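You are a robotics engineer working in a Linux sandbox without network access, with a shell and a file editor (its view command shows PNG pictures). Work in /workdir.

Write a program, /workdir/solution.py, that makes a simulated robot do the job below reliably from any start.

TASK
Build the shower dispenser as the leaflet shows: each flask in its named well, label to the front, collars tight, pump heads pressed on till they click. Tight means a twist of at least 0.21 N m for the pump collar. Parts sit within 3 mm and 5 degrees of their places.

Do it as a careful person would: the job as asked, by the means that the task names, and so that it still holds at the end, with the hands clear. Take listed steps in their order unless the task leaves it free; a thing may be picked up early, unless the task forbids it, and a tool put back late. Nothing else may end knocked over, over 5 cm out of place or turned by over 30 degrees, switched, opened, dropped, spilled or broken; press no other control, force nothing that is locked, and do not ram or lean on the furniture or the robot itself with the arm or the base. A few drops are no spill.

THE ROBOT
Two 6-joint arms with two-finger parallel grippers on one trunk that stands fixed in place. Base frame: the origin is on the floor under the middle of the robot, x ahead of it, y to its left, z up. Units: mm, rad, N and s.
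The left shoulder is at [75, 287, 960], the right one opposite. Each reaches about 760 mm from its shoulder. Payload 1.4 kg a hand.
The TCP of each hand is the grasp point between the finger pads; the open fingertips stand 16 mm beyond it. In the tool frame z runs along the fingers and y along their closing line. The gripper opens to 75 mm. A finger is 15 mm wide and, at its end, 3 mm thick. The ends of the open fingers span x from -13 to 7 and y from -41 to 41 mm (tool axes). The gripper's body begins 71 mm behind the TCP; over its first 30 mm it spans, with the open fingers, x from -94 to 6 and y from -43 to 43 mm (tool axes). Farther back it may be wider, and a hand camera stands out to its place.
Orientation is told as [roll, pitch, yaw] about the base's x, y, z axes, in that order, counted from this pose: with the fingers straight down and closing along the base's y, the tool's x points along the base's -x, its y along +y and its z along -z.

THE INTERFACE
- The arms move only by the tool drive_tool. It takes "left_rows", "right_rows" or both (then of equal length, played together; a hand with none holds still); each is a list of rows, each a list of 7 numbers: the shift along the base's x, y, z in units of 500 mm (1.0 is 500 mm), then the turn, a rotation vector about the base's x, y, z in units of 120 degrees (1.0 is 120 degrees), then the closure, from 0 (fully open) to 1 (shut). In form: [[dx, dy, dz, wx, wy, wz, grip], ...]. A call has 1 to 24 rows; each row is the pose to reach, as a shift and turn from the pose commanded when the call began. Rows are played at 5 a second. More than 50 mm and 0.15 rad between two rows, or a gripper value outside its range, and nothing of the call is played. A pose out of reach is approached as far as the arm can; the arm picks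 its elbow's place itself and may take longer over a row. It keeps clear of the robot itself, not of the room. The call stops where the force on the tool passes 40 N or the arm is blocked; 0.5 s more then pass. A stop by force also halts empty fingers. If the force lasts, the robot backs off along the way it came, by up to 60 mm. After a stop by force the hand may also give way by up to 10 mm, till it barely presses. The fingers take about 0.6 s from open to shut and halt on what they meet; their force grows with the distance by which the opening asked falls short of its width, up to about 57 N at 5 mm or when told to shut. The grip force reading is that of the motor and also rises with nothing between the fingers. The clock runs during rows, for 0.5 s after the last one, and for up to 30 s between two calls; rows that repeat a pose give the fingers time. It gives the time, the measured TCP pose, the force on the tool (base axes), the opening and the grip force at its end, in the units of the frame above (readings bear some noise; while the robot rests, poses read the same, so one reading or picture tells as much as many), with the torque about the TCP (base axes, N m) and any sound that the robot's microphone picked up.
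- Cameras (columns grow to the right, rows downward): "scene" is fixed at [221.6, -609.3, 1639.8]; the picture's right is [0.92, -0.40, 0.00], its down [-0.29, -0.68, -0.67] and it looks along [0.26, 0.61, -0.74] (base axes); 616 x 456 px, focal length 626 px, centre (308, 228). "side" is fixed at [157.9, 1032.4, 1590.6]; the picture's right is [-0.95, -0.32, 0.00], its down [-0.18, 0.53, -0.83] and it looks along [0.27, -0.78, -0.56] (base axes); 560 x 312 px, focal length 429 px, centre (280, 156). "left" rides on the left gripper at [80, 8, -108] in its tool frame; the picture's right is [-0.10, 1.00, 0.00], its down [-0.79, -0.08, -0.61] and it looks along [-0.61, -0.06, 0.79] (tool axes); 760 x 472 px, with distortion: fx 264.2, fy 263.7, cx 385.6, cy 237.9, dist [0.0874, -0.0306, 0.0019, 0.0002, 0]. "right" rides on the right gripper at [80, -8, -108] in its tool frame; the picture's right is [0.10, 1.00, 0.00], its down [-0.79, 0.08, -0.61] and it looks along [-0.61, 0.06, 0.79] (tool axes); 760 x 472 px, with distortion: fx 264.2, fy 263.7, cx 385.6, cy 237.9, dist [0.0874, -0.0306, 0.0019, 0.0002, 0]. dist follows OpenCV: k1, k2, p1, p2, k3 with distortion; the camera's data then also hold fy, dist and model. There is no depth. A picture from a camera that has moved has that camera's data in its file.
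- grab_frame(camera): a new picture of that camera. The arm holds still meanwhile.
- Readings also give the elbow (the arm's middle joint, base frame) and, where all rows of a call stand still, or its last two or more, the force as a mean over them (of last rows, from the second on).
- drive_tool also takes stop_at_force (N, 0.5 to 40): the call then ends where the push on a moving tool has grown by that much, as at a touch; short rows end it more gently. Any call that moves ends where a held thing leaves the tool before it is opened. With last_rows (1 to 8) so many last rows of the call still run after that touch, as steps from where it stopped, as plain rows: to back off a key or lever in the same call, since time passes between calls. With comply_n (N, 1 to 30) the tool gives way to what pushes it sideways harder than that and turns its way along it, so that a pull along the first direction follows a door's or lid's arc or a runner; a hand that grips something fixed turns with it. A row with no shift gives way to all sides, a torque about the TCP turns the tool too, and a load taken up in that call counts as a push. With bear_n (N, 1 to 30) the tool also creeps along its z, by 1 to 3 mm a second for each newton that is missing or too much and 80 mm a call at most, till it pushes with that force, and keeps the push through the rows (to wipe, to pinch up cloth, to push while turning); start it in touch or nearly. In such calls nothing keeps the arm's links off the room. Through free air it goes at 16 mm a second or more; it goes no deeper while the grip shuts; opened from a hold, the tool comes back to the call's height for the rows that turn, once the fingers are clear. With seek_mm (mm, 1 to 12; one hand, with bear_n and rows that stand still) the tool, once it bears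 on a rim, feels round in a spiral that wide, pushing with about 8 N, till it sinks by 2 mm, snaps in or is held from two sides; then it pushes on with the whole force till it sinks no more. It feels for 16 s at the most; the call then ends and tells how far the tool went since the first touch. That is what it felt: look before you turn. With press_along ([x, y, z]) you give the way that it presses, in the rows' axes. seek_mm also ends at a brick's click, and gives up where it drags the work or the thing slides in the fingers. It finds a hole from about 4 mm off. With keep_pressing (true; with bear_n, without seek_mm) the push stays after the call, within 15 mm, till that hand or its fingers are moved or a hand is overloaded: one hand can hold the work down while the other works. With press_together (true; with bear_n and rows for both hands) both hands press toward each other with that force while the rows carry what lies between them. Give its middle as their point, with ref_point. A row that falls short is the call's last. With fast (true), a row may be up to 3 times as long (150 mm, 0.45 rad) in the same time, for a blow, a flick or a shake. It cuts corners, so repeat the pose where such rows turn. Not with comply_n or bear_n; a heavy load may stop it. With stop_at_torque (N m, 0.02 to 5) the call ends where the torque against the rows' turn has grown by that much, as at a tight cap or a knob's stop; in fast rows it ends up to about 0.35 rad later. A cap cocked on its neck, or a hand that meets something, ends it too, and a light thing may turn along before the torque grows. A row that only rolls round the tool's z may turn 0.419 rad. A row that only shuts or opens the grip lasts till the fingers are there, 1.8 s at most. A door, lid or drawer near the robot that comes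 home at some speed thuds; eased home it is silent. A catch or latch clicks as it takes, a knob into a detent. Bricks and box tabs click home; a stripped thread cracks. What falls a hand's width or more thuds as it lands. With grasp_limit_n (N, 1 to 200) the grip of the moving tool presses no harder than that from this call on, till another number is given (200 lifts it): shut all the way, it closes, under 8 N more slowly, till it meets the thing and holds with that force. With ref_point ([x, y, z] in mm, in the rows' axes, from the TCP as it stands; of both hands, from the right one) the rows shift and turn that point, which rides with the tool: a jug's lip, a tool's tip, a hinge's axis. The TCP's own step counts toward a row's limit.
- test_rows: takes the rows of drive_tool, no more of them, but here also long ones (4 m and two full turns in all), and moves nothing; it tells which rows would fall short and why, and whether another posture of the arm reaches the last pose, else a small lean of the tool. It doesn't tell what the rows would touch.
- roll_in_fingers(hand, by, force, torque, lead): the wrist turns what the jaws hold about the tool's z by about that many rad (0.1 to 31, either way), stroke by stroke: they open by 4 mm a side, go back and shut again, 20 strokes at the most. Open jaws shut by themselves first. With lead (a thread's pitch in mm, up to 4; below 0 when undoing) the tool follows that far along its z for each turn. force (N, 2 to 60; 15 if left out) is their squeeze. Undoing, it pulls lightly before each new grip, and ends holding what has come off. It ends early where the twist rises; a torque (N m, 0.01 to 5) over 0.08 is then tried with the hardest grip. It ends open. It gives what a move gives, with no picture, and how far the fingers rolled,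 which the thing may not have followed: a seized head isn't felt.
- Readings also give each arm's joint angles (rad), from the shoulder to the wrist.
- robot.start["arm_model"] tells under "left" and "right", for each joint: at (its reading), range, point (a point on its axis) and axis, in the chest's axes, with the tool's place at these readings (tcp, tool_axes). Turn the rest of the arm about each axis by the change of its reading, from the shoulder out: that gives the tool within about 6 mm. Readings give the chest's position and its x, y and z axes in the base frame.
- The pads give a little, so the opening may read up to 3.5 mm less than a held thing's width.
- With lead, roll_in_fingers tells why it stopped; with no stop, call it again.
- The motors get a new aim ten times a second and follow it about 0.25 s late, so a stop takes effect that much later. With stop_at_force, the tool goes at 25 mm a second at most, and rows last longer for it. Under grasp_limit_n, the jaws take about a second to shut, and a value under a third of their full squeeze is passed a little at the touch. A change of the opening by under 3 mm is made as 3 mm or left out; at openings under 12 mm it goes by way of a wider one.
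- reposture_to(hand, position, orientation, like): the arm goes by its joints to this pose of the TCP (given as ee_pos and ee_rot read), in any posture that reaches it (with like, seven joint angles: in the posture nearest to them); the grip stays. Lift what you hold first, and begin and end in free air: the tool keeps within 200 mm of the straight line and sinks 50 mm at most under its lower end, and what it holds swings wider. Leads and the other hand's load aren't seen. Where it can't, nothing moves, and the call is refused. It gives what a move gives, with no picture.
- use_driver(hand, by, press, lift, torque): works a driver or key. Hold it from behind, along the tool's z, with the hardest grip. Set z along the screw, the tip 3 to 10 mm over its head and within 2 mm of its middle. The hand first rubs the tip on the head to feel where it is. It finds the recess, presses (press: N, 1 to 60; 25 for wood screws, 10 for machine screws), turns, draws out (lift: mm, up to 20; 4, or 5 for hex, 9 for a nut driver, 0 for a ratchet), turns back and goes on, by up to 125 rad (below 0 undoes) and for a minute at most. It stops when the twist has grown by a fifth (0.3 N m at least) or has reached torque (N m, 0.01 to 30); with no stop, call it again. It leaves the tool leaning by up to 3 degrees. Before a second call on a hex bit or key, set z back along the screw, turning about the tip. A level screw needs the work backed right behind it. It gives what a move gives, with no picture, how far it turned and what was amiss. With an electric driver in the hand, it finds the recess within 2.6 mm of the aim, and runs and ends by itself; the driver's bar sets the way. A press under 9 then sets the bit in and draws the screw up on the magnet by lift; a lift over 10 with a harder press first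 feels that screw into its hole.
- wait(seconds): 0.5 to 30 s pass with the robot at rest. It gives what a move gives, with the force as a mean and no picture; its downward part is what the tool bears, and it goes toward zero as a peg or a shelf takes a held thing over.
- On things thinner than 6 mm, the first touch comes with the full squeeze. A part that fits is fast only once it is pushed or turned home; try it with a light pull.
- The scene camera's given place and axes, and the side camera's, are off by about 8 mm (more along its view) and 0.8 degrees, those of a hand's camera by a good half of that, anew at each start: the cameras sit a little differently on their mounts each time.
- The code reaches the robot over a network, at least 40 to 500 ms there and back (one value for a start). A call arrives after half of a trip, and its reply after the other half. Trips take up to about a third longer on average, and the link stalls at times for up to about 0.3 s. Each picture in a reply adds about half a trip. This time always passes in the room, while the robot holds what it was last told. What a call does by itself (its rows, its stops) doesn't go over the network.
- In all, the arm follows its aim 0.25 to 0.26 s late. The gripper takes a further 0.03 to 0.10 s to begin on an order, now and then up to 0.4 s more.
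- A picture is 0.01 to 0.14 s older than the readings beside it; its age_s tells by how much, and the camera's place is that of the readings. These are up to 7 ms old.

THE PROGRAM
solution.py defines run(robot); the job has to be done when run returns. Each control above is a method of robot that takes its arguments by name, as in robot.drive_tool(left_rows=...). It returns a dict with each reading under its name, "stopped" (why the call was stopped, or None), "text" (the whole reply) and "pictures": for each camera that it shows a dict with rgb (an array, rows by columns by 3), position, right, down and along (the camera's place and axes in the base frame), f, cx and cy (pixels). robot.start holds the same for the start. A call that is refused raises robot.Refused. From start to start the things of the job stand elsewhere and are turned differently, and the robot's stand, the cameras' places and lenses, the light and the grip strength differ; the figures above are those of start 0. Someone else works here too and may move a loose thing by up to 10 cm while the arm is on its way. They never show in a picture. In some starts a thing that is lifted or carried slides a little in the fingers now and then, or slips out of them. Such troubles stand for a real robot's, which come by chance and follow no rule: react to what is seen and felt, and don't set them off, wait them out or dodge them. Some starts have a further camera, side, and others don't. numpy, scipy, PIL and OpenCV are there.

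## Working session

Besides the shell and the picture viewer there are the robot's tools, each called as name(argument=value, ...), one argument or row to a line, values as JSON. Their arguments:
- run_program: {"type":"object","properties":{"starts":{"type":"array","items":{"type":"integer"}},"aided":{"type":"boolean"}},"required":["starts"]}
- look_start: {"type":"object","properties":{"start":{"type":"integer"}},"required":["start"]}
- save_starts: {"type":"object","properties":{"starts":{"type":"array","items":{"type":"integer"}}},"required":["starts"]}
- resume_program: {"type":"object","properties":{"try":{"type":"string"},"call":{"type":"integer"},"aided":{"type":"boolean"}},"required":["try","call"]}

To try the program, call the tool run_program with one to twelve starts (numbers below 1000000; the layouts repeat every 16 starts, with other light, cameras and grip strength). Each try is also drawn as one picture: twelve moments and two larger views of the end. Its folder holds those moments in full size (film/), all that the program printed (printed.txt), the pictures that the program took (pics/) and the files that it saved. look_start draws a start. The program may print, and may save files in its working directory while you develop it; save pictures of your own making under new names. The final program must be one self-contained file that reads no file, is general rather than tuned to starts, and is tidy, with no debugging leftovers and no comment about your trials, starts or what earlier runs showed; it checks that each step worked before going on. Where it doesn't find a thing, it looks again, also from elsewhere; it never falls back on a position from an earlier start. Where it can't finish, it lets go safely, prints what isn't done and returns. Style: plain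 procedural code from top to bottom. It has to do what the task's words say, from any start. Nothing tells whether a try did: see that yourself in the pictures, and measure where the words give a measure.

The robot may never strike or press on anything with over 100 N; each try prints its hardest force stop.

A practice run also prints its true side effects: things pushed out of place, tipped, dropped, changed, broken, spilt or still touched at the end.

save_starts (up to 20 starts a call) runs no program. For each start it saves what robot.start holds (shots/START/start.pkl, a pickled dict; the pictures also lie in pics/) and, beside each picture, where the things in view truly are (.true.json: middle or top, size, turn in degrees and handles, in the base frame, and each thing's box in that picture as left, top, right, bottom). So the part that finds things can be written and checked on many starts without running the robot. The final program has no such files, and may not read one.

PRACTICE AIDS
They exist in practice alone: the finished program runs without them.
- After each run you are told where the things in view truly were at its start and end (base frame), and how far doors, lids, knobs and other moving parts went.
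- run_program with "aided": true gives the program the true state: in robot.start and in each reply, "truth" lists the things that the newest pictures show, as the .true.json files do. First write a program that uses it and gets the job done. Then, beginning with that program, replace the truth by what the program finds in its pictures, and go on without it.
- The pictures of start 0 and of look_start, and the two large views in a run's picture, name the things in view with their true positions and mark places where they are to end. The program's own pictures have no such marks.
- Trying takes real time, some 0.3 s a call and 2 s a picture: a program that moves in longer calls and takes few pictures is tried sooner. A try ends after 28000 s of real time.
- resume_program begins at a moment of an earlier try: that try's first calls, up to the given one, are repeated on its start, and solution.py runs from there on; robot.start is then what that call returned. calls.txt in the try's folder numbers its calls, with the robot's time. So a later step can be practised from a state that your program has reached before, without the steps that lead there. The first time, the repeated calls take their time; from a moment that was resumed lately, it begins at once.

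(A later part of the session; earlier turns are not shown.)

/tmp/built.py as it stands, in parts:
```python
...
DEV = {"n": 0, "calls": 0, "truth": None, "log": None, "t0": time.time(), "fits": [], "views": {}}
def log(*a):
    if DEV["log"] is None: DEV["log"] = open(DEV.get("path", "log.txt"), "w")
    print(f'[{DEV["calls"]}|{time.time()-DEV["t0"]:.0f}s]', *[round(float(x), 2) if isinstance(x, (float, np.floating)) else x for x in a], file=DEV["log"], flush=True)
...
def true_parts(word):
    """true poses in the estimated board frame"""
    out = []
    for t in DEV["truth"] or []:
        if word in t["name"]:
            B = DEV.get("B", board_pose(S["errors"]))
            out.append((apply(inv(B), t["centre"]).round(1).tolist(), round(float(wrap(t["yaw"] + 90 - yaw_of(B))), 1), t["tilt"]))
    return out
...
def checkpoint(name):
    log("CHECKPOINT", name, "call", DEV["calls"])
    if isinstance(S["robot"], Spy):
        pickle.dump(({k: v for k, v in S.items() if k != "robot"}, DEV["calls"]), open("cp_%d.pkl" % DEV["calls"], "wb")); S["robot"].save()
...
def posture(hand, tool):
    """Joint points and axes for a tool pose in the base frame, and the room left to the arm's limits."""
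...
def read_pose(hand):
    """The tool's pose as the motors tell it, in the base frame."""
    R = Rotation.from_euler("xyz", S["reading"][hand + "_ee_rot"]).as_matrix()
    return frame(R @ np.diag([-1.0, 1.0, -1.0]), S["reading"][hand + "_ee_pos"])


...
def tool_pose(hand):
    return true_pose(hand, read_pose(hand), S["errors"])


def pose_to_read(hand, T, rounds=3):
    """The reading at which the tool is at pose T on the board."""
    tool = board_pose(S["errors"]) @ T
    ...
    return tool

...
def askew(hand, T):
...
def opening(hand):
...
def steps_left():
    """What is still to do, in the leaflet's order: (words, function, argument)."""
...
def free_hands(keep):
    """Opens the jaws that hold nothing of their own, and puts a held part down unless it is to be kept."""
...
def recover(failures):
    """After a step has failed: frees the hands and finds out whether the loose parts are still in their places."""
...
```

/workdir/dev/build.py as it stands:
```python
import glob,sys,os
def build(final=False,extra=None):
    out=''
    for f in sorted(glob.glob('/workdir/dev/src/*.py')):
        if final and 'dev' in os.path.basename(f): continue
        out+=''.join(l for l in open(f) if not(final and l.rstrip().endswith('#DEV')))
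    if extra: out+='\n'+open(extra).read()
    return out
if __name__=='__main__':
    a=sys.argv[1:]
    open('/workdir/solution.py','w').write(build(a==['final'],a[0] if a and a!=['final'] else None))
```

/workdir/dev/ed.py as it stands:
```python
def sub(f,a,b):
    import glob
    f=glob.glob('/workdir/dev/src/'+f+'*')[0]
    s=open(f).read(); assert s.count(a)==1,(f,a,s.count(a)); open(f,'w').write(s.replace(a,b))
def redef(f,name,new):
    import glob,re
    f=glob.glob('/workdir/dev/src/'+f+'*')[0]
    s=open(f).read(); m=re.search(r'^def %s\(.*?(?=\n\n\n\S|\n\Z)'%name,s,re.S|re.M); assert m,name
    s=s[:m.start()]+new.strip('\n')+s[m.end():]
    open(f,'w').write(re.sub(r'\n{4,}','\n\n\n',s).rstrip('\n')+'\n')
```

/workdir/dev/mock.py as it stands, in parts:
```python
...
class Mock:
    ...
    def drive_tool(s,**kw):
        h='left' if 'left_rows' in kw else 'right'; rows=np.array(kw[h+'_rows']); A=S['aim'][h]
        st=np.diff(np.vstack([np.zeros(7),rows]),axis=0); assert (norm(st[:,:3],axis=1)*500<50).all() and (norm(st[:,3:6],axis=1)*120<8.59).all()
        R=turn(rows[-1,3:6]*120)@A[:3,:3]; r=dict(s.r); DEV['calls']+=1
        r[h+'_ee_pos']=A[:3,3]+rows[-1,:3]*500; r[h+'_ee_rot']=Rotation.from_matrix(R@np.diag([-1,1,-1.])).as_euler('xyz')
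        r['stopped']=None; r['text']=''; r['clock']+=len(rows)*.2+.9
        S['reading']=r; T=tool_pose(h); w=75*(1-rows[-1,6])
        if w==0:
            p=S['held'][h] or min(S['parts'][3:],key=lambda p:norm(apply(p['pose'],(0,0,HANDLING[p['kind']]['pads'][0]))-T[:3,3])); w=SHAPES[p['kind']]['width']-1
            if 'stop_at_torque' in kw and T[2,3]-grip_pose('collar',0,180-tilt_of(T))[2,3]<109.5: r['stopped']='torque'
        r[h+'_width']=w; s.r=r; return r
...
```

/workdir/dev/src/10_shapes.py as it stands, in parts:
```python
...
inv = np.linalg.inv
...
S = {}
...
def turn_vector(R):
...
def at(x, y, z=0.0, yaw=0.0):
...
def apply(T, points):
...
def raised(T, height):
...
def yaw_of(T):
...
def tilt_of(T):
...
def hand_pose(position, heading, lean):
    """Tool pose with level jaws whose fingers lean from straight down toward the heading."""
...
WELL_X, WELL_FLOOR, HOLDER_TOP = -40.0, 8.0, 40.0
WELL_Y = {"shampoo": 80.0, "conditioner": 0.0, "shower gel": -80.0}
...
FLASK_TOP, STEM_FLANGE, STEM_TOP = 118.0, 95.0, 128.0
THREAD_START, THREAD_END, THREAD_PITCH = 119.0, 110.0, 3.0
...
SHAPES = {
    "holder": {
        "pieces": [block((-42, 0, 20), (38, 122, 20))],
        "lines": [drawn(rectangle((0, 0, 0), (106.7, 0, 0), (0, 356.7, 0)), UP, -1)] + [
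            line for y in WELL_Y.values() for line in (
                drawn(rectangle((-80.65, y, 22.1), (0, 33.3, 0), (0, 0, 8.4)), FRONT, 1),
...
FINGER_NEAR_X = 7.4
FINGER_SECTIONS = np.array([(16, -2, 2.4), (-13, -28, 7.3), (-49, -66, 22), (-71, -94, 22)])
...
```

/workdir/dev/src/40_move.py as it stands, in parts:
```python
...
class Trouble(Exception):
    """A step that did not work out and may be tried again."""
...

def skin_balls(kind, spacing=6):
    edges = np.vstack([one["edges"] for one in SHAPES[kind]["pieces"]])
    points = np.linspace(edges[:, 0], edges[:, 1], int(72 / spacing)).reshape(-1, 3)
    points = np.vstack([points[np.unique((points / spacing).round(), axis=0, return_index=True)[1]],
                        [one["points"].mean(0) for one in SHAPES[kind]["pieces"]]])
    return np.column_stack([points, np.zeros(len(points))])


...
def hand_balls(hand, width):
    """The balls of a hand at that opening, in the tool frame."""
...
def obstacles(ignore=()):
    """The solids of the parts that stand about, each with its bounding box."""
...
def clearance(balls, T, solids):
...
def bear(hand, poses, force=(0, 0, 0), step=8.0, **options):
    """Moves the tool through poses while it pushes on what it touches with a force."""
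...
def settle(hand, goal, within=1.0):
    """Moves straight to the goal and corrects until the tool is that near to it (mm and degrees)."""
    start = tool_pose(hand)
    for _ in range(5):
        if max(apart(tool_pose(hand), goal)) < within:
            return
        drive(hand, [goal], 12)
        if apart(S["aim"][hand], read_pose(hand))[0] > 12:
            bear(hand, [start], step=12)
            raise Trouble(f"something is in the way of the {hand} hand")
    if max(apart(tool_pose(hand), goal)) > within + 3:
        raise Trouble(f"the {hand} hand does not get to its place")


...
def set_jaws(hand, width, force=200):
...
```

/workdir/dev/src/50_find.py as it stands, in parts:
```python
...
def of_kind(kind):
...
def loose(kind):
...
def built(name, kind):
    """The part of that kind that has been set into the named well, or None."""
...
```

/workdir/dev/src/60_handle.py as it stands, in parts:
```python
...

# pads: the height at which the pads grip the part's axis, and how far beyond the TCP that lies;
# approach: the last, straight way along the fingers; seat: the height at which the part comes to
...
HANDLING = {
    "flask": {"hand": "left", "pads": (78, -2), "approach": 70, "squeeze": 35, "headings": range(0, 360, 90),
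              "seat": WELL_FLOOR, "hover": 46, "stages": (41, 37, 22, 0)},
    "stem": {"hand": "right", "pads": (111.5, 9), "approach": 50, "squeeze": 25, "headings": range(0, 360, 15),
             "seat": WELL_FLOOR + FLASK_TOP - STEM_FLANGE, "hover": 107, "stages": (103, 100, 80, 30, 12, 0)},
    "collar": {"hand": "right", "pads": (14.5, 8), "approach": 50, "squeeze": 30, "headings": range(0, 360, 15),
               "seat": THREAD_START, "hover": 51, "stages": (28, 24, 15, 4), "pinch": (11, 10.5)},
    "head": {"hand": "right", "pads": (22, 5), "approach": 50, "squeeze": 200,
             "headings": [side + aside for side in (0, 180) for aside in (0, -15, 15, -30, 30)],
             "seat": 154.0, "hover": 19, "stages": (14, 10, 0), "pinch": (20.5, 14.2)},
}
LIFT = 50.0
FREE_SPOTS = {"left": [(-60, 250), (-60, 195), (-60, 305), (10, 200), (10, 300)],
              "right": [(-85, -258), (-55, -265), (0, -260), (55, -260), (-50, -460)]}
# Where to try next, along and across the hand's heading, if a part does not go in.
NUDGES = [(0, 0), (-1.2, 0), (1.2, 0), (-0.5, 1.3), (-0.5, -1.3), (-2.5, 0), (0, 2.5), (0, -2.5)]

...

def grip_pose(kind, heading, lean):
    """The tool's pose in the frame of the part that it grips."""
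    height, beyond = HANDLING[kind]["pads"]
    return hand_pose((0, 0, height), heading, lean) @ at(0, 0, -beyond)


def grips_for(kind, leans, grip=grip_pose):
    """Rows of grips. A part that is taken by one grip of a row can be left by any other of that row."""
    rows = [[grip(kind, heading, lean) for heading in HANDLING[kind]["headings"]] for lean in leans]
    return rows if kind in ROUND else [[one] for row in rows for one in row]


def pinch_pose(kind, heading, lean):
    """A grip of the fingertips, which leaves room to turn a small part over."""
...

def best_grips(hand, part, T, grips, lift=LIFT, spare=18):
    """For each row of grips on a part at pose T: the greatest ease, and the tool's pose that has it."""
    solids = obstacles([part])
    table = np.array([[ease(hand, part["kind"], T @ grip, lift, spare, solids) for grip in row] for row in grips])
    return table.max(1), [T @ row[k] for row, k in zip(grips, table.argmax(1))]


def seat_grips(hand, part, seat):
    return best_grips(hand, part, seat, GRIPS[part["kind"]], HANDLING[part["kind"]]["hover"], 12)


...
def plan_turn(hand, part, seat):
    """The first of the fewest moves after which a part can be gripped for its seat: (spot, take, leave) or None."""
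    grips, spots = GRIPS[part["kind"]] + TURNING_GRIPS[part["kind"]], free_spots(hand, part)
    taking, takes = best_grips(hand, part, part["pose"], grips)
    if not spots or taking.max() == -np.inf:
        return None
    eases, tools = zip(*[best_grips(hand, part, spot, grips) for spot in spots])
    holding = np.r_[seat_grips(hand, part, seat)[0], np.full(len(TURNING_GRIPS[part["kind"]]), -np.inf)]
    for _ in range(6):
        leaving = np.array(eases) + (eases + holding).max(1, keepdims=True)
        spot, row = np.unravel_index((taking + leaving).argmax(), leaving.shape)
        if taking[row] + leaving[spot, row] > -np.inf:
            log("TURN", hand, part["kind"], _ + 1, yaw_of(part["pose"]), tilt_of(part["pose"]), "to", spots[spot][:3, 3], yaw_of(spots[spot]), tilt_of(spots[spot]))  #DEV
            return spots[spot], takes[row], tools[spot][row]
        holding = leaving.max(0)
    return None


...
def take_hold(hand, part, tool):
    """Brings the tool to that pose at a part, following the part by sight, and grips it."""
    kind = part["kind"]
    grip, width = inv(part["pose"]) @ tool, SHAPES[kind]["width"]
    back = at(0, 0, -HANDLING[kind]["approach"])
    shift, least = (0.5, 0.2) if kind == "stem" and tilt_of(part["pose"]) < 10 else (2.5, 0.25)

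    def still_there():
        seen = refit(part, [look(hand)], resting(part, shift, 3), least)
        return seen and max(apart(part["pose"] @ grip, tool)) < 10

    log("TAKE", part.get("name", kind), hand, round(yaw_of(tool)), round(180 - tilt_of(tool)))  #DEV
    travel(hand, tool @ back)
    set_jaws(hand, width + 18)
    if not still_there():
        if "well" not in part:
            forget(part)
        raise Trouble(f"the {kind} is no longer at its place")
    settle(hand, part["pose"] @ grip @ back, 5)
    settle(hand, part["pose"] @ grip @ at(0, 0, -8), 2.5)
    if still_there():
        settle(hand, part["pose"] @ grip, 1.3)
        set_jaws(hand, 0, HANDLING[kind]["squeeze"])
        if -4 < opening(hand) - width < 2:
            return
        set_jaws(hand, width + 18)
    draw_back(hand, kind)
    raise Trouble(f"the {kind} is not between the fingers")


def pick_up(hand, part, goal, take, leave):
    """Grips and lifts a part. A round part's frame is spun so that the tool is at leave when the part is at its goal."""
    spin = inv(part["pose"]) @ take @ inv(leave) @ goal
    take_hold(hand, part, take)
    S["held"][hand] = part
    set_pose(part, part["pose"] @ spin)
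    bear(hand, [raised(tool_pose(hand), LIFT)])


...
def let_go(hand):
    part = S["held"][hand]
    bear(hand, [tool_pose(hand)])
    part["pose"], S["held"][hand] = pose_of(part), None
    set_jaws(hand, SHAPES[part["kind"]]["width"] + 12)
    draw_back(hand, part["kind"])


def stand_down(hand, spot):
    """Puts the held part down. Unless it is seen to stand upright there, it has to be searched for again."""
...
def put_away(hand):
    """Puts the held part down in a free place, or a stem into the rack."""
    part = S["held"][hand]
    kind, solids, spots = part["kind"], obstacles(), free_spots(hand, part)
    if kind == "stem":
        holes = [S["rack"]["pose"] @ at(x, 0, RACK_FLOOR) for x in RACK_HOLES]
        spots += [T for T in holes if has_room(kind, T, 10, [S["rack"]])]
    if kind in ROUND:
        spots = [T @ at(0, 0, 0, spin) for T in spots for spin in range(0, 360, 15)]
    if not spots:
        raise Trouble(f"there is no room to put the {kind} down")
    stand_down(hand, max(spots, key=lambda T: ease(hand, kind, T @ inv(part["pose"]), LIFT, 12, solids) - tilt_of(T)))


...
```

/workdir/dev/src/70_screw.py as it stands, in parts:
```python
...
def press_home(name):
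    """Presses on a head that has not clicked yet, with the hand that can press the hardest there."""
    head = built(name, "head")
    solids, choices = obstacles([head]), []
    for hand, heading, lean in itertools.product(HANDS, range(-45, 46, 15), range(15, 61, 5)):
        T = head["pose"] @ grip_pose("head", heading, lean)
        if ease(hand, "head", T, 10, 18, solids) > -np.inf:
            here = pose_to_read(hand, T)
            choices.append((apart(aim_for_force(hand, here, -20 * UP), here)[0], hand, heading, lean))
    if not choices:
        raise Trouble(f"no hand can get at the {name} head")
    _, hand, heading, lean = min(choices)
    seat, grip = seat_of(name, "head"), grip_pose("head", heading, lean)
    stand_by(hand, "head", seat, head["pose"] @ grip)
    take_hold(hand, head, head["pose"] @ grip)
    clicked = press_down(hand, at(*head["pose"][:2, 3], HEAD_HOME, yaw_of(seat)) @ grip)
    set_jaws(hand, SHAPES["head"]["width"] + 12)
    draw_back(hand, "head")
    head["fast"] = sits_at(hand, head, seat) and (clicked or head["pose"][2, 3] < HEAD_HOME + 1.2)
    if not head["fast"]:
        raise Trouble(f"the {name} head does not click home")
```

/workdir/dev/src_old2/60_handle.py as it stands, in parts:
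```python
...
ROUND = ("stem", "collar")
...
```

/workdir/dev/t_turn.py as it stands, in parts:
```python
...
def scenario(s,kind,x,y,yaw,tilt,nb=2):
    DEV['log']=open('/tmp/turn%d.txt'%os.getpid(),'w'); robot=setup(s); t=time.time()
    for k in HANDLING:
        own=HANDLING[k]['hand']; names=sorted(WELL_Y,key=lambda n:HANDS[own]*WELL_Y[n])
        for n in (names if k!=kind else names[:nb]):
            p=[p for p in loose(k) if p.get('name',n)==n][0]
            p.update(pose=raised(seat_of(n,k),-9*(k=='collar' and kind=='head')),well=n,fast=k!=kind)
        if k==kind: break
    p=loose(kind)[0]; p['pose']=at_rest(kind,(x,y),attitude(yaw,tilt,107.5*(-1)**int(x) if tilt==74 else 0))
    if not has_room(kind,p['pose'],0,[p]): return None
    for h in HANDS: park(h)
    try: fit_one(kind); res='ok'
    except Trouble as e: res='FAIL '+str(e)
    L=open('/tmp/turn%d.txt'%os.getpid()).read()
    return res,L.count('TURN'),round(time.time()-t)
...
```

```bash
cd /workdir/dev; cat > /tmp/e.py <<'E'
import sys,re; sys.path.insert(0,'/workdir/dev')
from ed import *
sub('40','read_pose(hand))[0] > 12:','read_pose(hand))[0] > 15:')
redef('40','skin_balls','''
def edge_points(kind, count):
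    edges = np.vstack([one["edges"] for one in SHAPES[kind]["pieces"]])
    return np.linspace(edges[:, 0], edges[:, 1], count).reshape(-1, 3)


def skin_balls(kind):
    points = edge_points(kind, 12)
    points = np.vstack([points[np.unique((points / 6).round(), axis=0, return_index=True)[1]],
                        [one["points"].mean(0) for one in SHAPES[kind]["pieces"]]])
    return np.column_stack([points, np.zeros(len(points))])
''')
f='/workdir/dev/src/60_handle.py'; s=open(f).read()
a=s.index('def grips_for('); b=s.index('def best_grips(')
s=s[:a]+'''def pinch_pose(height, beyond, heading, lean):
    """A grip of the fingertips, which leaves room to take a part that lies on the board."""
    return hand_pose((0, 0, height), heading, lean) @ at(-2.6, 0, -beyond)


def contacts(kind, grip, margin=0.0):
    """How far from the middle of the jaws each finger meets the part, if its outline is grown by a margin."""
    x, y, z = apply(inv(grip), edge_points(kind, 40)).T
    far = np.interp(-z, -FINGER_SECTIONS[:, 0], FINGER_SECTIONS[:, 1])
    y = y[(z < FINGER_SECTIONS[0, 0] + margin) & (x > far - margin) & (x < FINGER_NEAR_X + margin)]
    return y.max(initial=0), -y.min(initial=0)


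def grip_rows(kind, rows):
    """Pairs of a width and grips: a part that is taken by one of these grips can be left by any other."""
    rows = rows if kind in ROUND else [[grip] for row in rows for grip in row]
    return [(sum(contacts(kind, row[0], -1)), row) for row in rows]


def turning_grips(kind, pads, headings, leans):
    """Those pinches in which both fingers surely meet the same place of the part."""
    rows = [[pinch_pose(*pad, heading, lean) for heading in headings] for pad in pads for lean in leans]
    return [(width, row) for width, row in grip_rows(kind, rows)
            if np.ptp([contacts(kind, row[0], margin) for margin in (1.2, -2)]) < 1]


GRIPS = {kind: grip_rows(kind, [[grip_pose(kind, heading, lean) for heading in HANDLING[kind]["headings"]]
                                for lean in range(20, 71, 5)]) for kind in HANDLING}
TURNING_GRIPS = {
    "flask": turning_grips("flask", [(78, 2), (50, 2), (25, 2)], range(0, 360, 90), range(10, 360, 20)),
    "stem": turning_grips("stem", [(108, 13), (82, 12), (50, 14.5)], range(0, 360, 15), range(10, 360, 20)),
    "collar": turning_grips("collar", [(11, 10.5)], range(0, 360, 15),
                            [way + lean for way in range(0, 360, 90) for lean in (0, 25, 50, 55)]),
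    "head": turning_grips("head", [(20.5, 14.2), (8, 13)], [side + aside for side in (0, 180) for aside in (0, 52, -52, 72, -72)],
                          range(-160, 161, 10))}


def jaws_at(hand, kind, T, widths, solids, lift=0.0):
    """The first of some openings with which a hand comes to T and lifts from there freely, and its clearance."""
    poses = [raised(T, lift)] + [T @ at(0, 0, -share * HANDLING[kind]["approach"]) for share in (0, 0.5, 1)]
    for width in widths:
        clear = min(clearance(hand_balls(hand, width), pose, solids) for pose in poses)
        if clear > LEAST_CLEARANCE:
            break
    return width, clear


def ease(hand, kind, T, widths, solids, lift=LIFT):
    """How comfortably a hand, open by one of the widths, comes to T and lifts from there."""
    if T[2, 2] > -0.3 or abs(T[2, 1]) > 0.36:
        return -np.inf
    room = 99.0
    for pose in raised(T, lift), T, T @ at(0, 0, -HANDLING[kind]["approach"]):
        room = min(room, posture(hand, pose_to_read(hand, pose, 1))[2])
        if room < 5:
            return -np.inf
    width, clear = jaws_at(hand, kind, T, widths, solids, lift)
    strain = abs(askew(hand, T)) / 30 + (180 - tilt_of(T)) / 20 + 20 * abs(T[2, 1]) + widths[0] - width
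    return min(room, 40) / 4 + min(clear, 12) - strain if clear > LEAST_CLEARANCE else -np.inf


'''+s[b:]
open(f,'w').write(s)
sub('60',', "pinch": (11, 10.5)',''); sub('60',', "pinch": (20.5, 14.2)','')
sub('60','LIFT = 50.0\n','''LIFT = 50.0
LEAST_CLEARANCE = 2.5
# How much wider than a part the jaws are to take it and to leave it: as a rule, and where it is cramped.
TO_TAKE, TO_LEAVE = np.array([18.0, 7.0]), np.array([12.0])
''')
redef('60','best_grips','''
def best_grips(hand, part, T, grips, spare=TO_TAKE, lift=LIFT):
    """For each row of grips on a part at pose T: the greatest ease, and the tool's pose that has it."""
    kind, solids = part["kind"], obstacles([part])
    table = np.array([[ease(hand, kind, T @ grip, width + spare, solids, lift) for grip in row]
                      for width, row in grips])
    return table.max(1), [T @ row[k] for (_, row), k in zip(grips, table.argmax(1))]
''')
sub('60','GRIPS[part["kind"]], HANDLING[part["kind"]]["hover"], 12)','GRIPS[part["kind"]], TO_LEAVE, HANDLING[part["kind"]]["hover"])')
sub('60','best_grips(hand, part, spot, grips) for','best_grips(hand, part, spot, grips, TO_TAKE[:1]) for')
sub('60','''    kind = part["kind"]
    grip, width = inv(part["pose"]) @ tool, SHAPES[kind]["width"]
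    back = at(0, 0, -HANDLING[kind]["approach"])
''','''    kind, grip = part["kind"], inv(part["pose"]) @ tool
    width, back = sum(contacts(kind, grip, -1)), at(0, 0, -HANDLING[kind]["approach"])
    wide = jaws_at(hand, kind, tool, width + TO_TAKE, obstacles([part]))[0]
''')
sub('60','''    set_jaws(hand, width + 18)
    if not''','''    set_jaws(hand, wide)
    if not''')
sub('60','''        set_jaws(hand, width + 18)
''','''        set_jaws(hand, max(wide, opening(hand) + 7))
''')
sub('60','''set_jaws(hand, SHAPES[part["kind"]]["width"] + 12)''','''set_jaws(hand, opening(hand) + 1 + TO_LEAVE[0])''')
sub('60','''    stand_down(hand, max(spots, key=lambda T: ease(hand, kind, T @ inv(part["pose"]), LIFT, 12, solids) - tilt_of(T)))''',
'''    widths = opening(hand) + TO_LEAVE
    stand_down(hand, max(spots, key=lambda T: ease(hand, kind, T @ inv(part["pose"]), widths, solids) - tilt_of(T)))''')
sub('70','''ease(hand, "head", T, 10, 18, solids)''','''ease(hand, "head", T, SHAPES["head"]["width"] + TO_TAKE[:1], solids, 10)''')
sub('60','''    bear(hand, [raised(tool_pose(hand), LIFT)])
''','''    start = tool_pose(hand)
    for nudge in NUDGES[:4]:
        bear(hand, [at(*nudge, LIFT) @ start])
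        if tool_pose(hand)[2, 3] > start[2, 3] + LIFT - 15:
            return
        bear(hand, [start])
    let_go(hand)
    raise Trouble(f"the {part['kind']} is stuck")
''')
E
python /tmp/e.py; cat > /tmp/t.py <<'E'
import sys,time; sys.path.insert(0,'/workdir/dev'); t=time.time()
from mock import *
print(time.time()-t)
for k in GRIPS: print(k,len(GRIPS[k]),sorted({round(float(w),1) for w,_ in GRIPS[k]}),len(TURNING_GRIPS[k]),np.unique([round(w) for w,_ in TURNING_GRIPS[k]],return_counts=True))
E
python /tmp/t.py
```

```text
3.094680070877075
flask 44 [48.9] 216 (array([49]), array([216]))
stem 11 [12.7] 47 (array([ 6, 13, 15, 23, 24]), array([13,  8, 10,  1, 15]))
collar 11 [33.8] 16 (array([34]), array([16]))
head 110 [27.3, 28.5, 30.6] 334 (array([18, 27, 28]), array([132, 114,  88]))
```

```bash
cd /workdir/dev; cat > /tmp/e.py <<'E'
import sys,re; sys.path.insert(0,'/workdir/dev')
from ed import *
f='/workdir/dev/src/60_handle.py'; s=open(f).read()
a=s.index('def grip_pose('); b=s.index('def jaws_at(')
s=s[:a]+'''def grip_pose(kind, heading, lean, pads=None):
    """The tool's pose in the frame of the part that it grips."""
    height, beyond, aside = pads or HANDLING[kind]["pads"]
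    return hand_pose((0, 0, height), heading, lean) @ at(-aside, 0, -beyond)


def contacts(kind, grip, margin=-1.0):
    """How far from the middle of the jaws each finger meets the part, if its outline is grown by a margin."""
    x, y, z = apply(inv(grip), edge_points(kind, 40)).T
    far = np.interp(-z, -FINGER_SECTIONS[:, 0], FINGER_SECTIONS[:, 1])
    y = y[(z < FINGER_SECTIONS[0, 0] + margin) & (x > far - margin) & (x < FINGER_NEAR_X + margin)]
    return y.max(initial=0), -y.min(initial=0)


def grips_for(kind, all_pads, leans):
    """Sure grips, in rows of (width, grips). A part that is taken by one grip of a row can be left by any other."""
    rows = [[grip_pose(kind, heading, lean, pads) for heading in HANDLING[kind]["headings"]]
            for pads in all_pads for lean in leans]
    rows = rows if kind in ROUND else [[grip] for row in rows for grip in row]
    return [(sum(contacts(kind, row[0])), row) for row in rows
            if np.ptp([contacts(kind, row[0], margin) for margin in (1.2, -2)]) < 1]


GRIPS = {kind: grips_for(kind, [way["pads"]], range(20, 71, 5)) for kind, way in HANDLING.items()}
TURNING_GRIPS = {kind: grips_for(kind, way["pinches"], way["leans"]) for kind, way in HANDLING.items()}


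'''+s[b:]
a=s.index('# pads: the height'); b=s.index('LIFT = 50.0')
s=s[:a]+'''# pads: the height at which the pads grip the part's axis, and where that lies along the tool's z and x;
# headings: from where the fingers may come; pinches, leans: further grips, to turn a fallen part over;
# approach: the last, straight way along the fingers; seat: the height at which the part comes to
# rest when it is set in; hover: how far above that it arrives; stages: the heights above the seat
# at which it is looked at, then lined up, then checked on its way down.
HANDLING = {
    "flask": {"hand": "left", "pads": (78, -2, 0), "headings": range(0, 360, 90), "approach": 70, "squeeze": 35,
              "pinches": [(78, 2, 0), (50, 2, 0), (25, 2, 0)], "leans": range(10, 360, 20),
              "seat": WELL_FLOOR, "hover": 46, "stages": (41, 37, 22, 0)},
    "stem": {"hand": "right", "pads": (111.5, 9, 0), "headings": range(0, 360, 15), "approach": 50, "squeeze": 25,
             "pinches": [(108, 13, 2.6), (82, 12, 2.6), (50, 14.5, 2.6)], "leans": range(10, 360, 20),
             "seat": WELL_FLOOR + FLASK_TOP - STEM_FLANGE, "hover": 107, "stages": (103, 100, 80, 30, 12, 0)},
    "collar": {"hand": "right", "pads": (14.5, 8, 0), "headings": range(0, 360, 15), "approach": 50, "squeeze": 30,
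               "pinches": [(11, 10.5, 2.6)], "leans": [way + lean for way in range(0, 360, 90) for lean in (25, 50, 55)],
               "seat": THREAD_START, "hover": 51, "stages": (28, 24, 15, 4)},
    "head": {"hand": "right", "pads": (22, 5, 0), "approach": 50, "squeeze": 200,
             "headings": [side + aside for side in (0, 180) for aside in (0, -15, 15, -30, 30, -52, 52, -72, 72)],
             "pinches": [(20.5, 14.2, 2.6), (8, 13, 2.6)], "leans": range(-160, 161, 10),
             "seat": 154.0, "hover": 19, "stages": (14, 10, 0)},
}
'''+s[b:]
open(f,'w').write(s)
sub('60','sum(contacts(kind, grip, -1))','sum(contacts(kind, grip))')
E
python /tmp/e.py; python /tmp/t.py; cat >> /tmp/t.py <<'E'
print(sorted({round(yaw_of(r[0])) for w,r in GRIPS['head']}))
for w,r in GRIPS['head']:
    if abs(abs(yaw_of(r[0]))-60)<20: print(round(yaw_of(r[0])),round(180-tilt_of(r[0])),end='; ')
E
python /tmp/t.py | tail -2
```

```text
4.503586292266846
flask 44 [48.9] 216 (array([49]), array([216]))
stem 11 [12.7] 47 (array([ 6, 13, 15, 23, 24]), array([13,  8, 10,  1, 15]))
collar 11 [33.8] 12 (array([34]), array([12]))
head 104 [27.3] 752 (array([18, 27, 28]), array([232, 432,  88]))
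head 104 [27.3] 752 (array([18, 27, 28]), array([232, 432,  88]))
[-165, -150, -30, -15, 0, 15, 30, 150, 165, 180]
```

```bash
cd /workdir/dev; cat > /tmp/t.py <<'E'
import sys,time; sys.path.insert(0,'/workdir/dev'); t=time.time()
from mock import *
print(np.unique([round(yaw_of(r[0])) for w,r in GRIPS['head']],return_counts=True))
E
python /tmp/t.py
sed -i "s/w=SHAPES\[p\['kind'\]\]\['width'\]-1/w=sum(contacts(p['kind'],inv(pose_of(p))@T))-1/" mock.py
export OMP_NUM_THREADS=1 OPENBLAS_NUM_THREADS=1
(timeout 560 python t_turn.py head 74 14 1 > /tmp/o1 2>&1 &  (timeout 280 python t_turn.py stem 84.4 12 1;  timeout 280 python t_turn.py collar 180 8 1) > /tmp/o2 2>&1; wait); cat /tmp/o1 /tmp/o2 | cut -c1-100
```

```text
(array([-165, -150,  -30,  -15,    0,   15,   30,  150,  165,  180]), array([11, 11,  8, 11, 11, 11,  8, 11, 11, 11]))
head 74.0 7 98 -319 162 ok 1 45
head 74.0 8 -55 -259 118 ok 1 42
head 74.0 4 2 -344 91 ok 1 38
head 74.0 6 -1 -279 104 ok 1 41
head 74.0 1 -21 -321 -35 ok 2 80
head 74.0 4 -81 -294 90 ok 1 42
head 74.0 0 -14 -139 166 FAIL no head can be gripped so that it goes in 0 1
head 74.0 4 44 -234 -80 ok 1 38
head 74.0 11 103 -239 -138 ok 1 39
head 74.0 12 -120 -236 -15 FAIL no free way for the right hand 1 38
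head 74.0 14 -115 -212 127 FAIL no head can be gripped so that it goes in 0 1
head 74.0 13 63 -309 -151 ok 1 42
head 74.0 13 -64 -348 52 ok 2 82
head 74.0 4 71 -289 -103 FAIL no head can be gripped so that it goes in 0 1
stem 84.4 11 103 -239 -138 ok 1 5
stem 84.4 2 20 -183 41 ok 1 4
stem 84.4 14 -115 -212 127 ok 0 1
stem 84.4 9 -7 -188 -127 ok 1 4
stem 84.4 8 34 -181 -111 ok 0 1
stem 84.4 3 77 -162 -10 FAIL no stem can be gripped so that it goes in 0 1
stem 84.4 11 23 -177 167 ok 1 4
stem 84.4 14 -71 -185 -104 ok 0 1
stem 84.4 13 -115 -173 -121 ok 1 4
stem 84.4 11 -35 -349 -86 ok 0 0
stem 84.4 2 -29 -327 48 FAIL the stem is not between the fingers 1 4
stem 84.4 14 53 -200 -134 ok 1 5
collar 180.0 8 -55 -259 118 ok 1 8
collar 180.0 6 -1 -279 104 ok 1 8
collar 180.0 4 -81 -294 90 ok 1 7
collar 180.0 0 -14 -139 166 FAIL no collar can be gripped so that it goes in 0 1
collar 180.0 4 44 -234 -80 ok 1 7
collar 180.0 11 103 -239 -138 ok 1 8
collar 180.0 12 -120 -236 -15 FAIL no free way for the right hand 1 7
collar 180.0 14 -115 -212 127 FAIL no collar can be gripped so that it goes in 0 1
```

```bash
cd /workdir/dev; sed -i "s/    if not has_room(kind,p\['pose'\],0,\[p\]): return None/    if not has_room(kind,p['pose'],0,[p]) or gap(moved_balls(p['pose'],SKIN_BALLS[kind]),GROUND)<-0.5: return None/" t_turn.py
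export OMP_NUM_THREADS=1 OPENBLAS_NUM_THREADS=1
(timeout 560 python mock.py $(seq 0 2 46) > /tmp/o1 2>&1 &  timeout 560 python mock.py $(seq 1 2 47) > /tmp/o2 2>&1; wait); cat /tmp/o1 /tmp/o2 | grep -v "ok.*troubles 0" | cut -c1-160; cat /tmp/o1 /tmp/o2 | wc -l; grep -h "TAKE head" ../runs/01[2-6]*/log.txt | awk '{print $NF}' | sort -n | uniq -c | tr '\n' ' '
```

```text
40
      6 20       3 25      17 30      13 35      20 40      14 45       9 50      24 55       1 63 
```

```bash
cd /workdir/dev; for d in ../runs/01[1-5]_*; do n=$(grep -nE "LOST|slipped out" $d/log.txt | head -1 | cut -d: -f1); if [ -n "$n" ]; then echo "== $d"; head -$n $d/log.txt | grep -E '\] +[lr] [0-9]+ at' | tail -4 | ./lg | cut -c1-170; grep LOST $d/log.txt | head -1 | ./lg | cut -c1-170; fi; done
```

```text
== ../runs/011_start4
[162] r 7 [-86.4 -258.3 68.6] 14.9 54.8 lag [-1 -0.2 -1.2 0] F [0.3,0.2,-0.6] Tz -0.01 w 33.3 29 
[163] l 7 [-27.1 222.6 252.3] -29.9 44.9 lag [-0.1 0.1 -0.5 -0.1] F [-2.5,-0.7,-1.2] Tz 0.02 w 74.9 0 
[164] r 15 [-136.3 -18.9 187.8] 29.2 55.4 lag [-90.6 -98.1 -4.3 -0.3] F [0.7,0.2,0.3] Tz -0.05 w 7.9 0 @10: LEFT-TOOL ['heard: thud,thud']
[165] r 4 [-45.3 76.4 190.5] 29.5 55.3 lag [-0.4 -0 0.8 -0.1] F [-3.1,-3,-0.7] Tz -0.04 w 0 45 
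== ../runs/012_start25
[209] r 4 [-90.8 -258.4 24.4] 15.3 44.7 lag [-0.1 0.3 -0.1 0.2] F [-1.7,-0.7,2.4] Tz -0.01 w 50.9 0 
[211] r 1 [-84.6 -257.1 21] 14.8 44.9 lag [-0.1 0.1 0.7 0.1] F [-0.5,0.2,1.2] Tz -0.02 w 50.9 0 
[212] r 1 [-83.1 -256.4 21.6] 14.8 45.2 lag [1.4 0.8 1.3 0.1] F [-0.1,-0.7,1.3] Tz 0.02 w 33.1 27 
[213] r 7 [-82.7 -256.3 71.4] 14.8 45.1 lag [0.3 0.1 -0.2 0] F [1.6,0.6,-1.5] Tz -0.04 w 22 0 @7: LEFT-TOOL
[214] LOST collar [([-79,-255,11],9,0),([-12,-255,11],0,0),([63,-271,11],-29,0)]
== ../runs/012_start5
[162] r 1 [-15 -258.1 19] 14.7 55.3 lag [0.8 -0.6 0.6 -0.1] F [0.4,0.2,-0.8] Tz -0.03 w 33.2 27 
[163] r 7 [-16 -258.3 67.9] 14.7 54.8 lag [-1.1 -0.1 -1.2 0] F [0.5,1,-1.5] Tz 0.01 w 33.2 26 
[164] l 7 [-65.2 221.4 253.4] -14.1 44.8 lag [-1.1 0.6 0.6 0.2] F [-2,-0.2,-0.8] Tz -0.02 w 75 0 
[165] r 17 [-15.1 -257.7 191.4] 14.8 55.4 lag [-6.1 -336.4 -0.6 -29.8] F [-0.3,-0.1,-0.9] Tz 0.02 w 8.8 0 @4: LEFT-TOOL
[166] LOST collar [([-79.9,-253.7,11],0,0),([-10.5,-254.5,11],4,0),([55.9,-254.5,11],0,0)]
== ../runs/014_start18
[162] r 1 [-89.2 -262.3 24.1] 30.1 55.2 lag [-1 1.1 -0.7 -0] F [-0.1,0.1,0.5] Tz 0.02 w 50.8 0 
[164] r 1 [-84 -259.5 19.5] 30.1 55.1 lag [-0.8 0.6 -0.3 0.1] F [-0.5,-1,1.5] Tz 0 w 50.8 0 
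[165] r 1 [-84 -259.4 19] 29.8 55 lag [-0.9 0.7 -0.8 -0.2] F [0.6,0.9,-0.3] Tz -0.02 w 33 27 
[166] r 7 [-84.3 -258.6 69] 29.9 55 lag [-0.2 0.8 -0 0.1] F [0.1,0.5,-0.2] Tz 0.01 w 18.5 0 @7: LEFT-TOOL
[167] LOST collar [([-76,-255.6,11],-6,0),([-8.8,-254.7,11],0,0),([59.4,-254.8,11],0,0)]
== ../runs/014_start24
[19] l 1 [-83.6 291.5 76.2] -54.7 44.7 lag [-0.7 0.5 0.3 -0.1] F [-2.3,-1.3,0.7] Tz 0.03 w 48.3 30 
[20] l 7 [-84.6 291.7 123.9] -54.7 44.6 lag [-0.6 0.2 -1.8 -0] F [0.2,-1.1,-0.3] Tz -0.01 w 48.3 30 
[21] r 11 [-74.5 -231 141.5] 79.9 55.1 lag [0.7 -0.1 0.5 -0.2] F [-1.8,1.1,0.9] Tz -0.02 w 74.9 0 
[22] l 19 [-83.5 291.2 213.4] -54.7 44.7 lag [-54.3 373.6 74.1 -55] F [0,-0.1,-1.8] Tz 0 w 30.1 0 @4: LEFT-TOOL
[23] LOST flask [([-64,200.4,59],0,0),([31.9,254,59],0,0),([-200.3,254.1,12],39,90)]
== ../runs/014_start26
[358] r 1 [-84.2 -257 19.4] 14.9 50 lag [0.2 -0.1 0 -0] F [-0.8,0.2,-0.9] Tz 0 w 33.4 26 
[359] r 7 [-84.7 -256.6 68.2] 15 49.9 lag [-0.5 0.4 -1.2 0.1] F [0.2,-0.9,-1.8] Tz 0.02 w 33.4 26 
[360] l 6 [-74.6 231.9 233.4] -13.4 55 lag [1.1 -0.7 -0.9 0.2] F [1.9,0.4,0.6] Tz 0.01 w 75 0 
[361] r 17 [-78.5 -212.5 207.1] 19.1 50 lag [-22.8 -290.9 16.1 -26.1] F [-2.6,-1.2,-0.3] Tz -0.04 w 14.7 0 @7: LEFT-TOOL ['heard: thud']
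[362] LOST collar [([-73.9,-254.6,11],5,0),([-20.6,-245.4,11],20,0),([75,-257.8,11],-7,0)]
== ../runs/015_start34
[507] r 1 [1.7 -323.1 24.7] 31.9 50.2 lag [-0.4 -1 1 -0.2] F [-0.8,-0.1,-0.1] Tz -0.08 w 26.6 57 
[508] r 7 [1.3 -324.2 74.4] 31.7 50 lag [-0.5 -1 -0.3 -0.1] F [0.6,-1.2,-1.3] Tz 0 w 26.6 57 
[509] l 3 [-33.2 156 249.9] -29.5 55.3 lag [-0.8 -0.2 -0.4 -0.3] F [2.8,-0.1,0.3] Tz -0.01 w 74.9 0 
[510] r 16 [-6.5 -265.3 172.9] 31.4 50.3 lag [14.2 -265.7 -27.5 1.2] F [0.2,-0.3,-1.7] Tz 0.06 w 0 44 @6: LEFT-TOOL ['heard: thud']
[511] LOST head [([-51.2,79.8,159],0,1),([-14.4,-328.5,9],18,74),([62.1,-319.8,14],0,0)]
== ../runs/015_start39
[551] r 1 [3 -321.7 26.9] 15.1 30.1 lag [1.1 -0.1 0.6 -0.1] F [-0.4,-0.3,0.8] Tz -0.02 w 26.4 52 
[552] r 7 [3.6 -321.5 76.5] 15.1 30.1 lag [0.6 0.1 -0.5 0] F [3,-1,-2.2] Tz 0 w 26.4 53 
[553] l 3 [-114.6 137 262.2] -65 55.4 lag [0.7 -1.9 -2.1 -0.2] F [-1,0.3,-0.2] Tz 0 w 74.5 0 
[554] r 16 [-21.8 -149.6 198.4] 15 30.6 lag [12.4 -152.6 -1.7 -0.2] F [0.1,0.5,-0.6] Tz 0 w 0 40 @10: LEFT-TOOL ['heard: thud']
[555] LOST head [([-69.7,-321.6,14],-179,0),([-25.9,-245.4,14],142,180),([-52.6,78.5,160],0,1)]
```

```bash
cd /workdir/dev; cat > x_drop.py <<'E'
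# dev: opens the fingers in transit to practise the recovery
RND = np.random.default_rng()
DROPS = {"flask": 0, "stem": int(RND.random() < 0.5), "collar": 3, "head": 2}
_command, _set_in = command, set_in
def command(hand, aims, **options):
    if DEV.get("armed") and S["held"][hand] and len(aims) > 6:
        DEV["armed"] = False
        k = int(RND.integers(2, min(len(aims) - 3, 10))); start, batch = S["aim"][hand], aims[:k + 2]
        w = 1 - (opening(hand) + 14) / 75
        rows = [np.r_[(aim[:3, 3] - start[:3, 3]) / 500, turn_vector(aim[:3, :3] @ start[:3, :3].T) / 120, 1.0 if i < k else w].tolist() for i, aim in enumerate(batch)]
        S["reading"] = S["robot"].drive_tool(**{hand + "_rows": rows}); S["aim"][hand] = batch[-1]
        log("DROP", S["held"][hand]["kind"], k, len(aims), tool_pose(hand)[:3, 3].round())
        _command(hand, [S["aim"][hand]]); _command(hand, [S["aim"][hand]] * 3)
        raise Trouble("dropped")
    _command(hand, aims, **options)
def set_in(hand, name):
    kind = S["held"][hand]["kind"]
    if sum(not built(n, kind) for n in WELL_Y) == 1 and DROPS[kind]:
        DROPS[kind] -= 1; DEV["armed"] = True
    return _set_in(hand, name)
def screw_down(name): built(name, "collar")["fast"] = True
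def missing(kind): return 3 - len(of_kind(kind))
_candidates = candidates
def candidates(name, kind):
    parts = _candidates(name, kind); n = sum(not built(n, kind) for n in WELL_Y)
    return parts[-n:] if kind != "flask" else parts
def build():
    failures = 0
    while steps_left():
        checkpoint(steps_left()[0][0])
        try:
            if failures:
                recover(failures)
            _, step, argument = steps_left()[0]
            step(argument)
            failures = 0
        except Trouble as trouble:
            log("TROUBLE", trouble)
            failures = 1 if "slipped" in str(trouble) else failures + 1
            if failures == 5 or "nowhere" in str(trouble) or "can be gripped" in str(trouble):
                kind = steps_left()[0][2]; log("GIVEUP", kind, true_parts(str(kind)))
                if kind not in ("stem", "collar"): raise
                free_hands(False); name = [n for n in WELL_Y if not built(n, kind)][0]
                WELL_Y.pop(name); failures = 0
                for p in loose(kind): p["well"] = "nowhere"
                if missing(kind): S["parts"].append({"kind": kind, "pose": at(900, 0), "well": "nowhere", "name": name})
E
python build.py x_drop.py; python -c "import sys; sys.path.insert(0,'/workdir'); import solution"
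```

```text
(no output)
```

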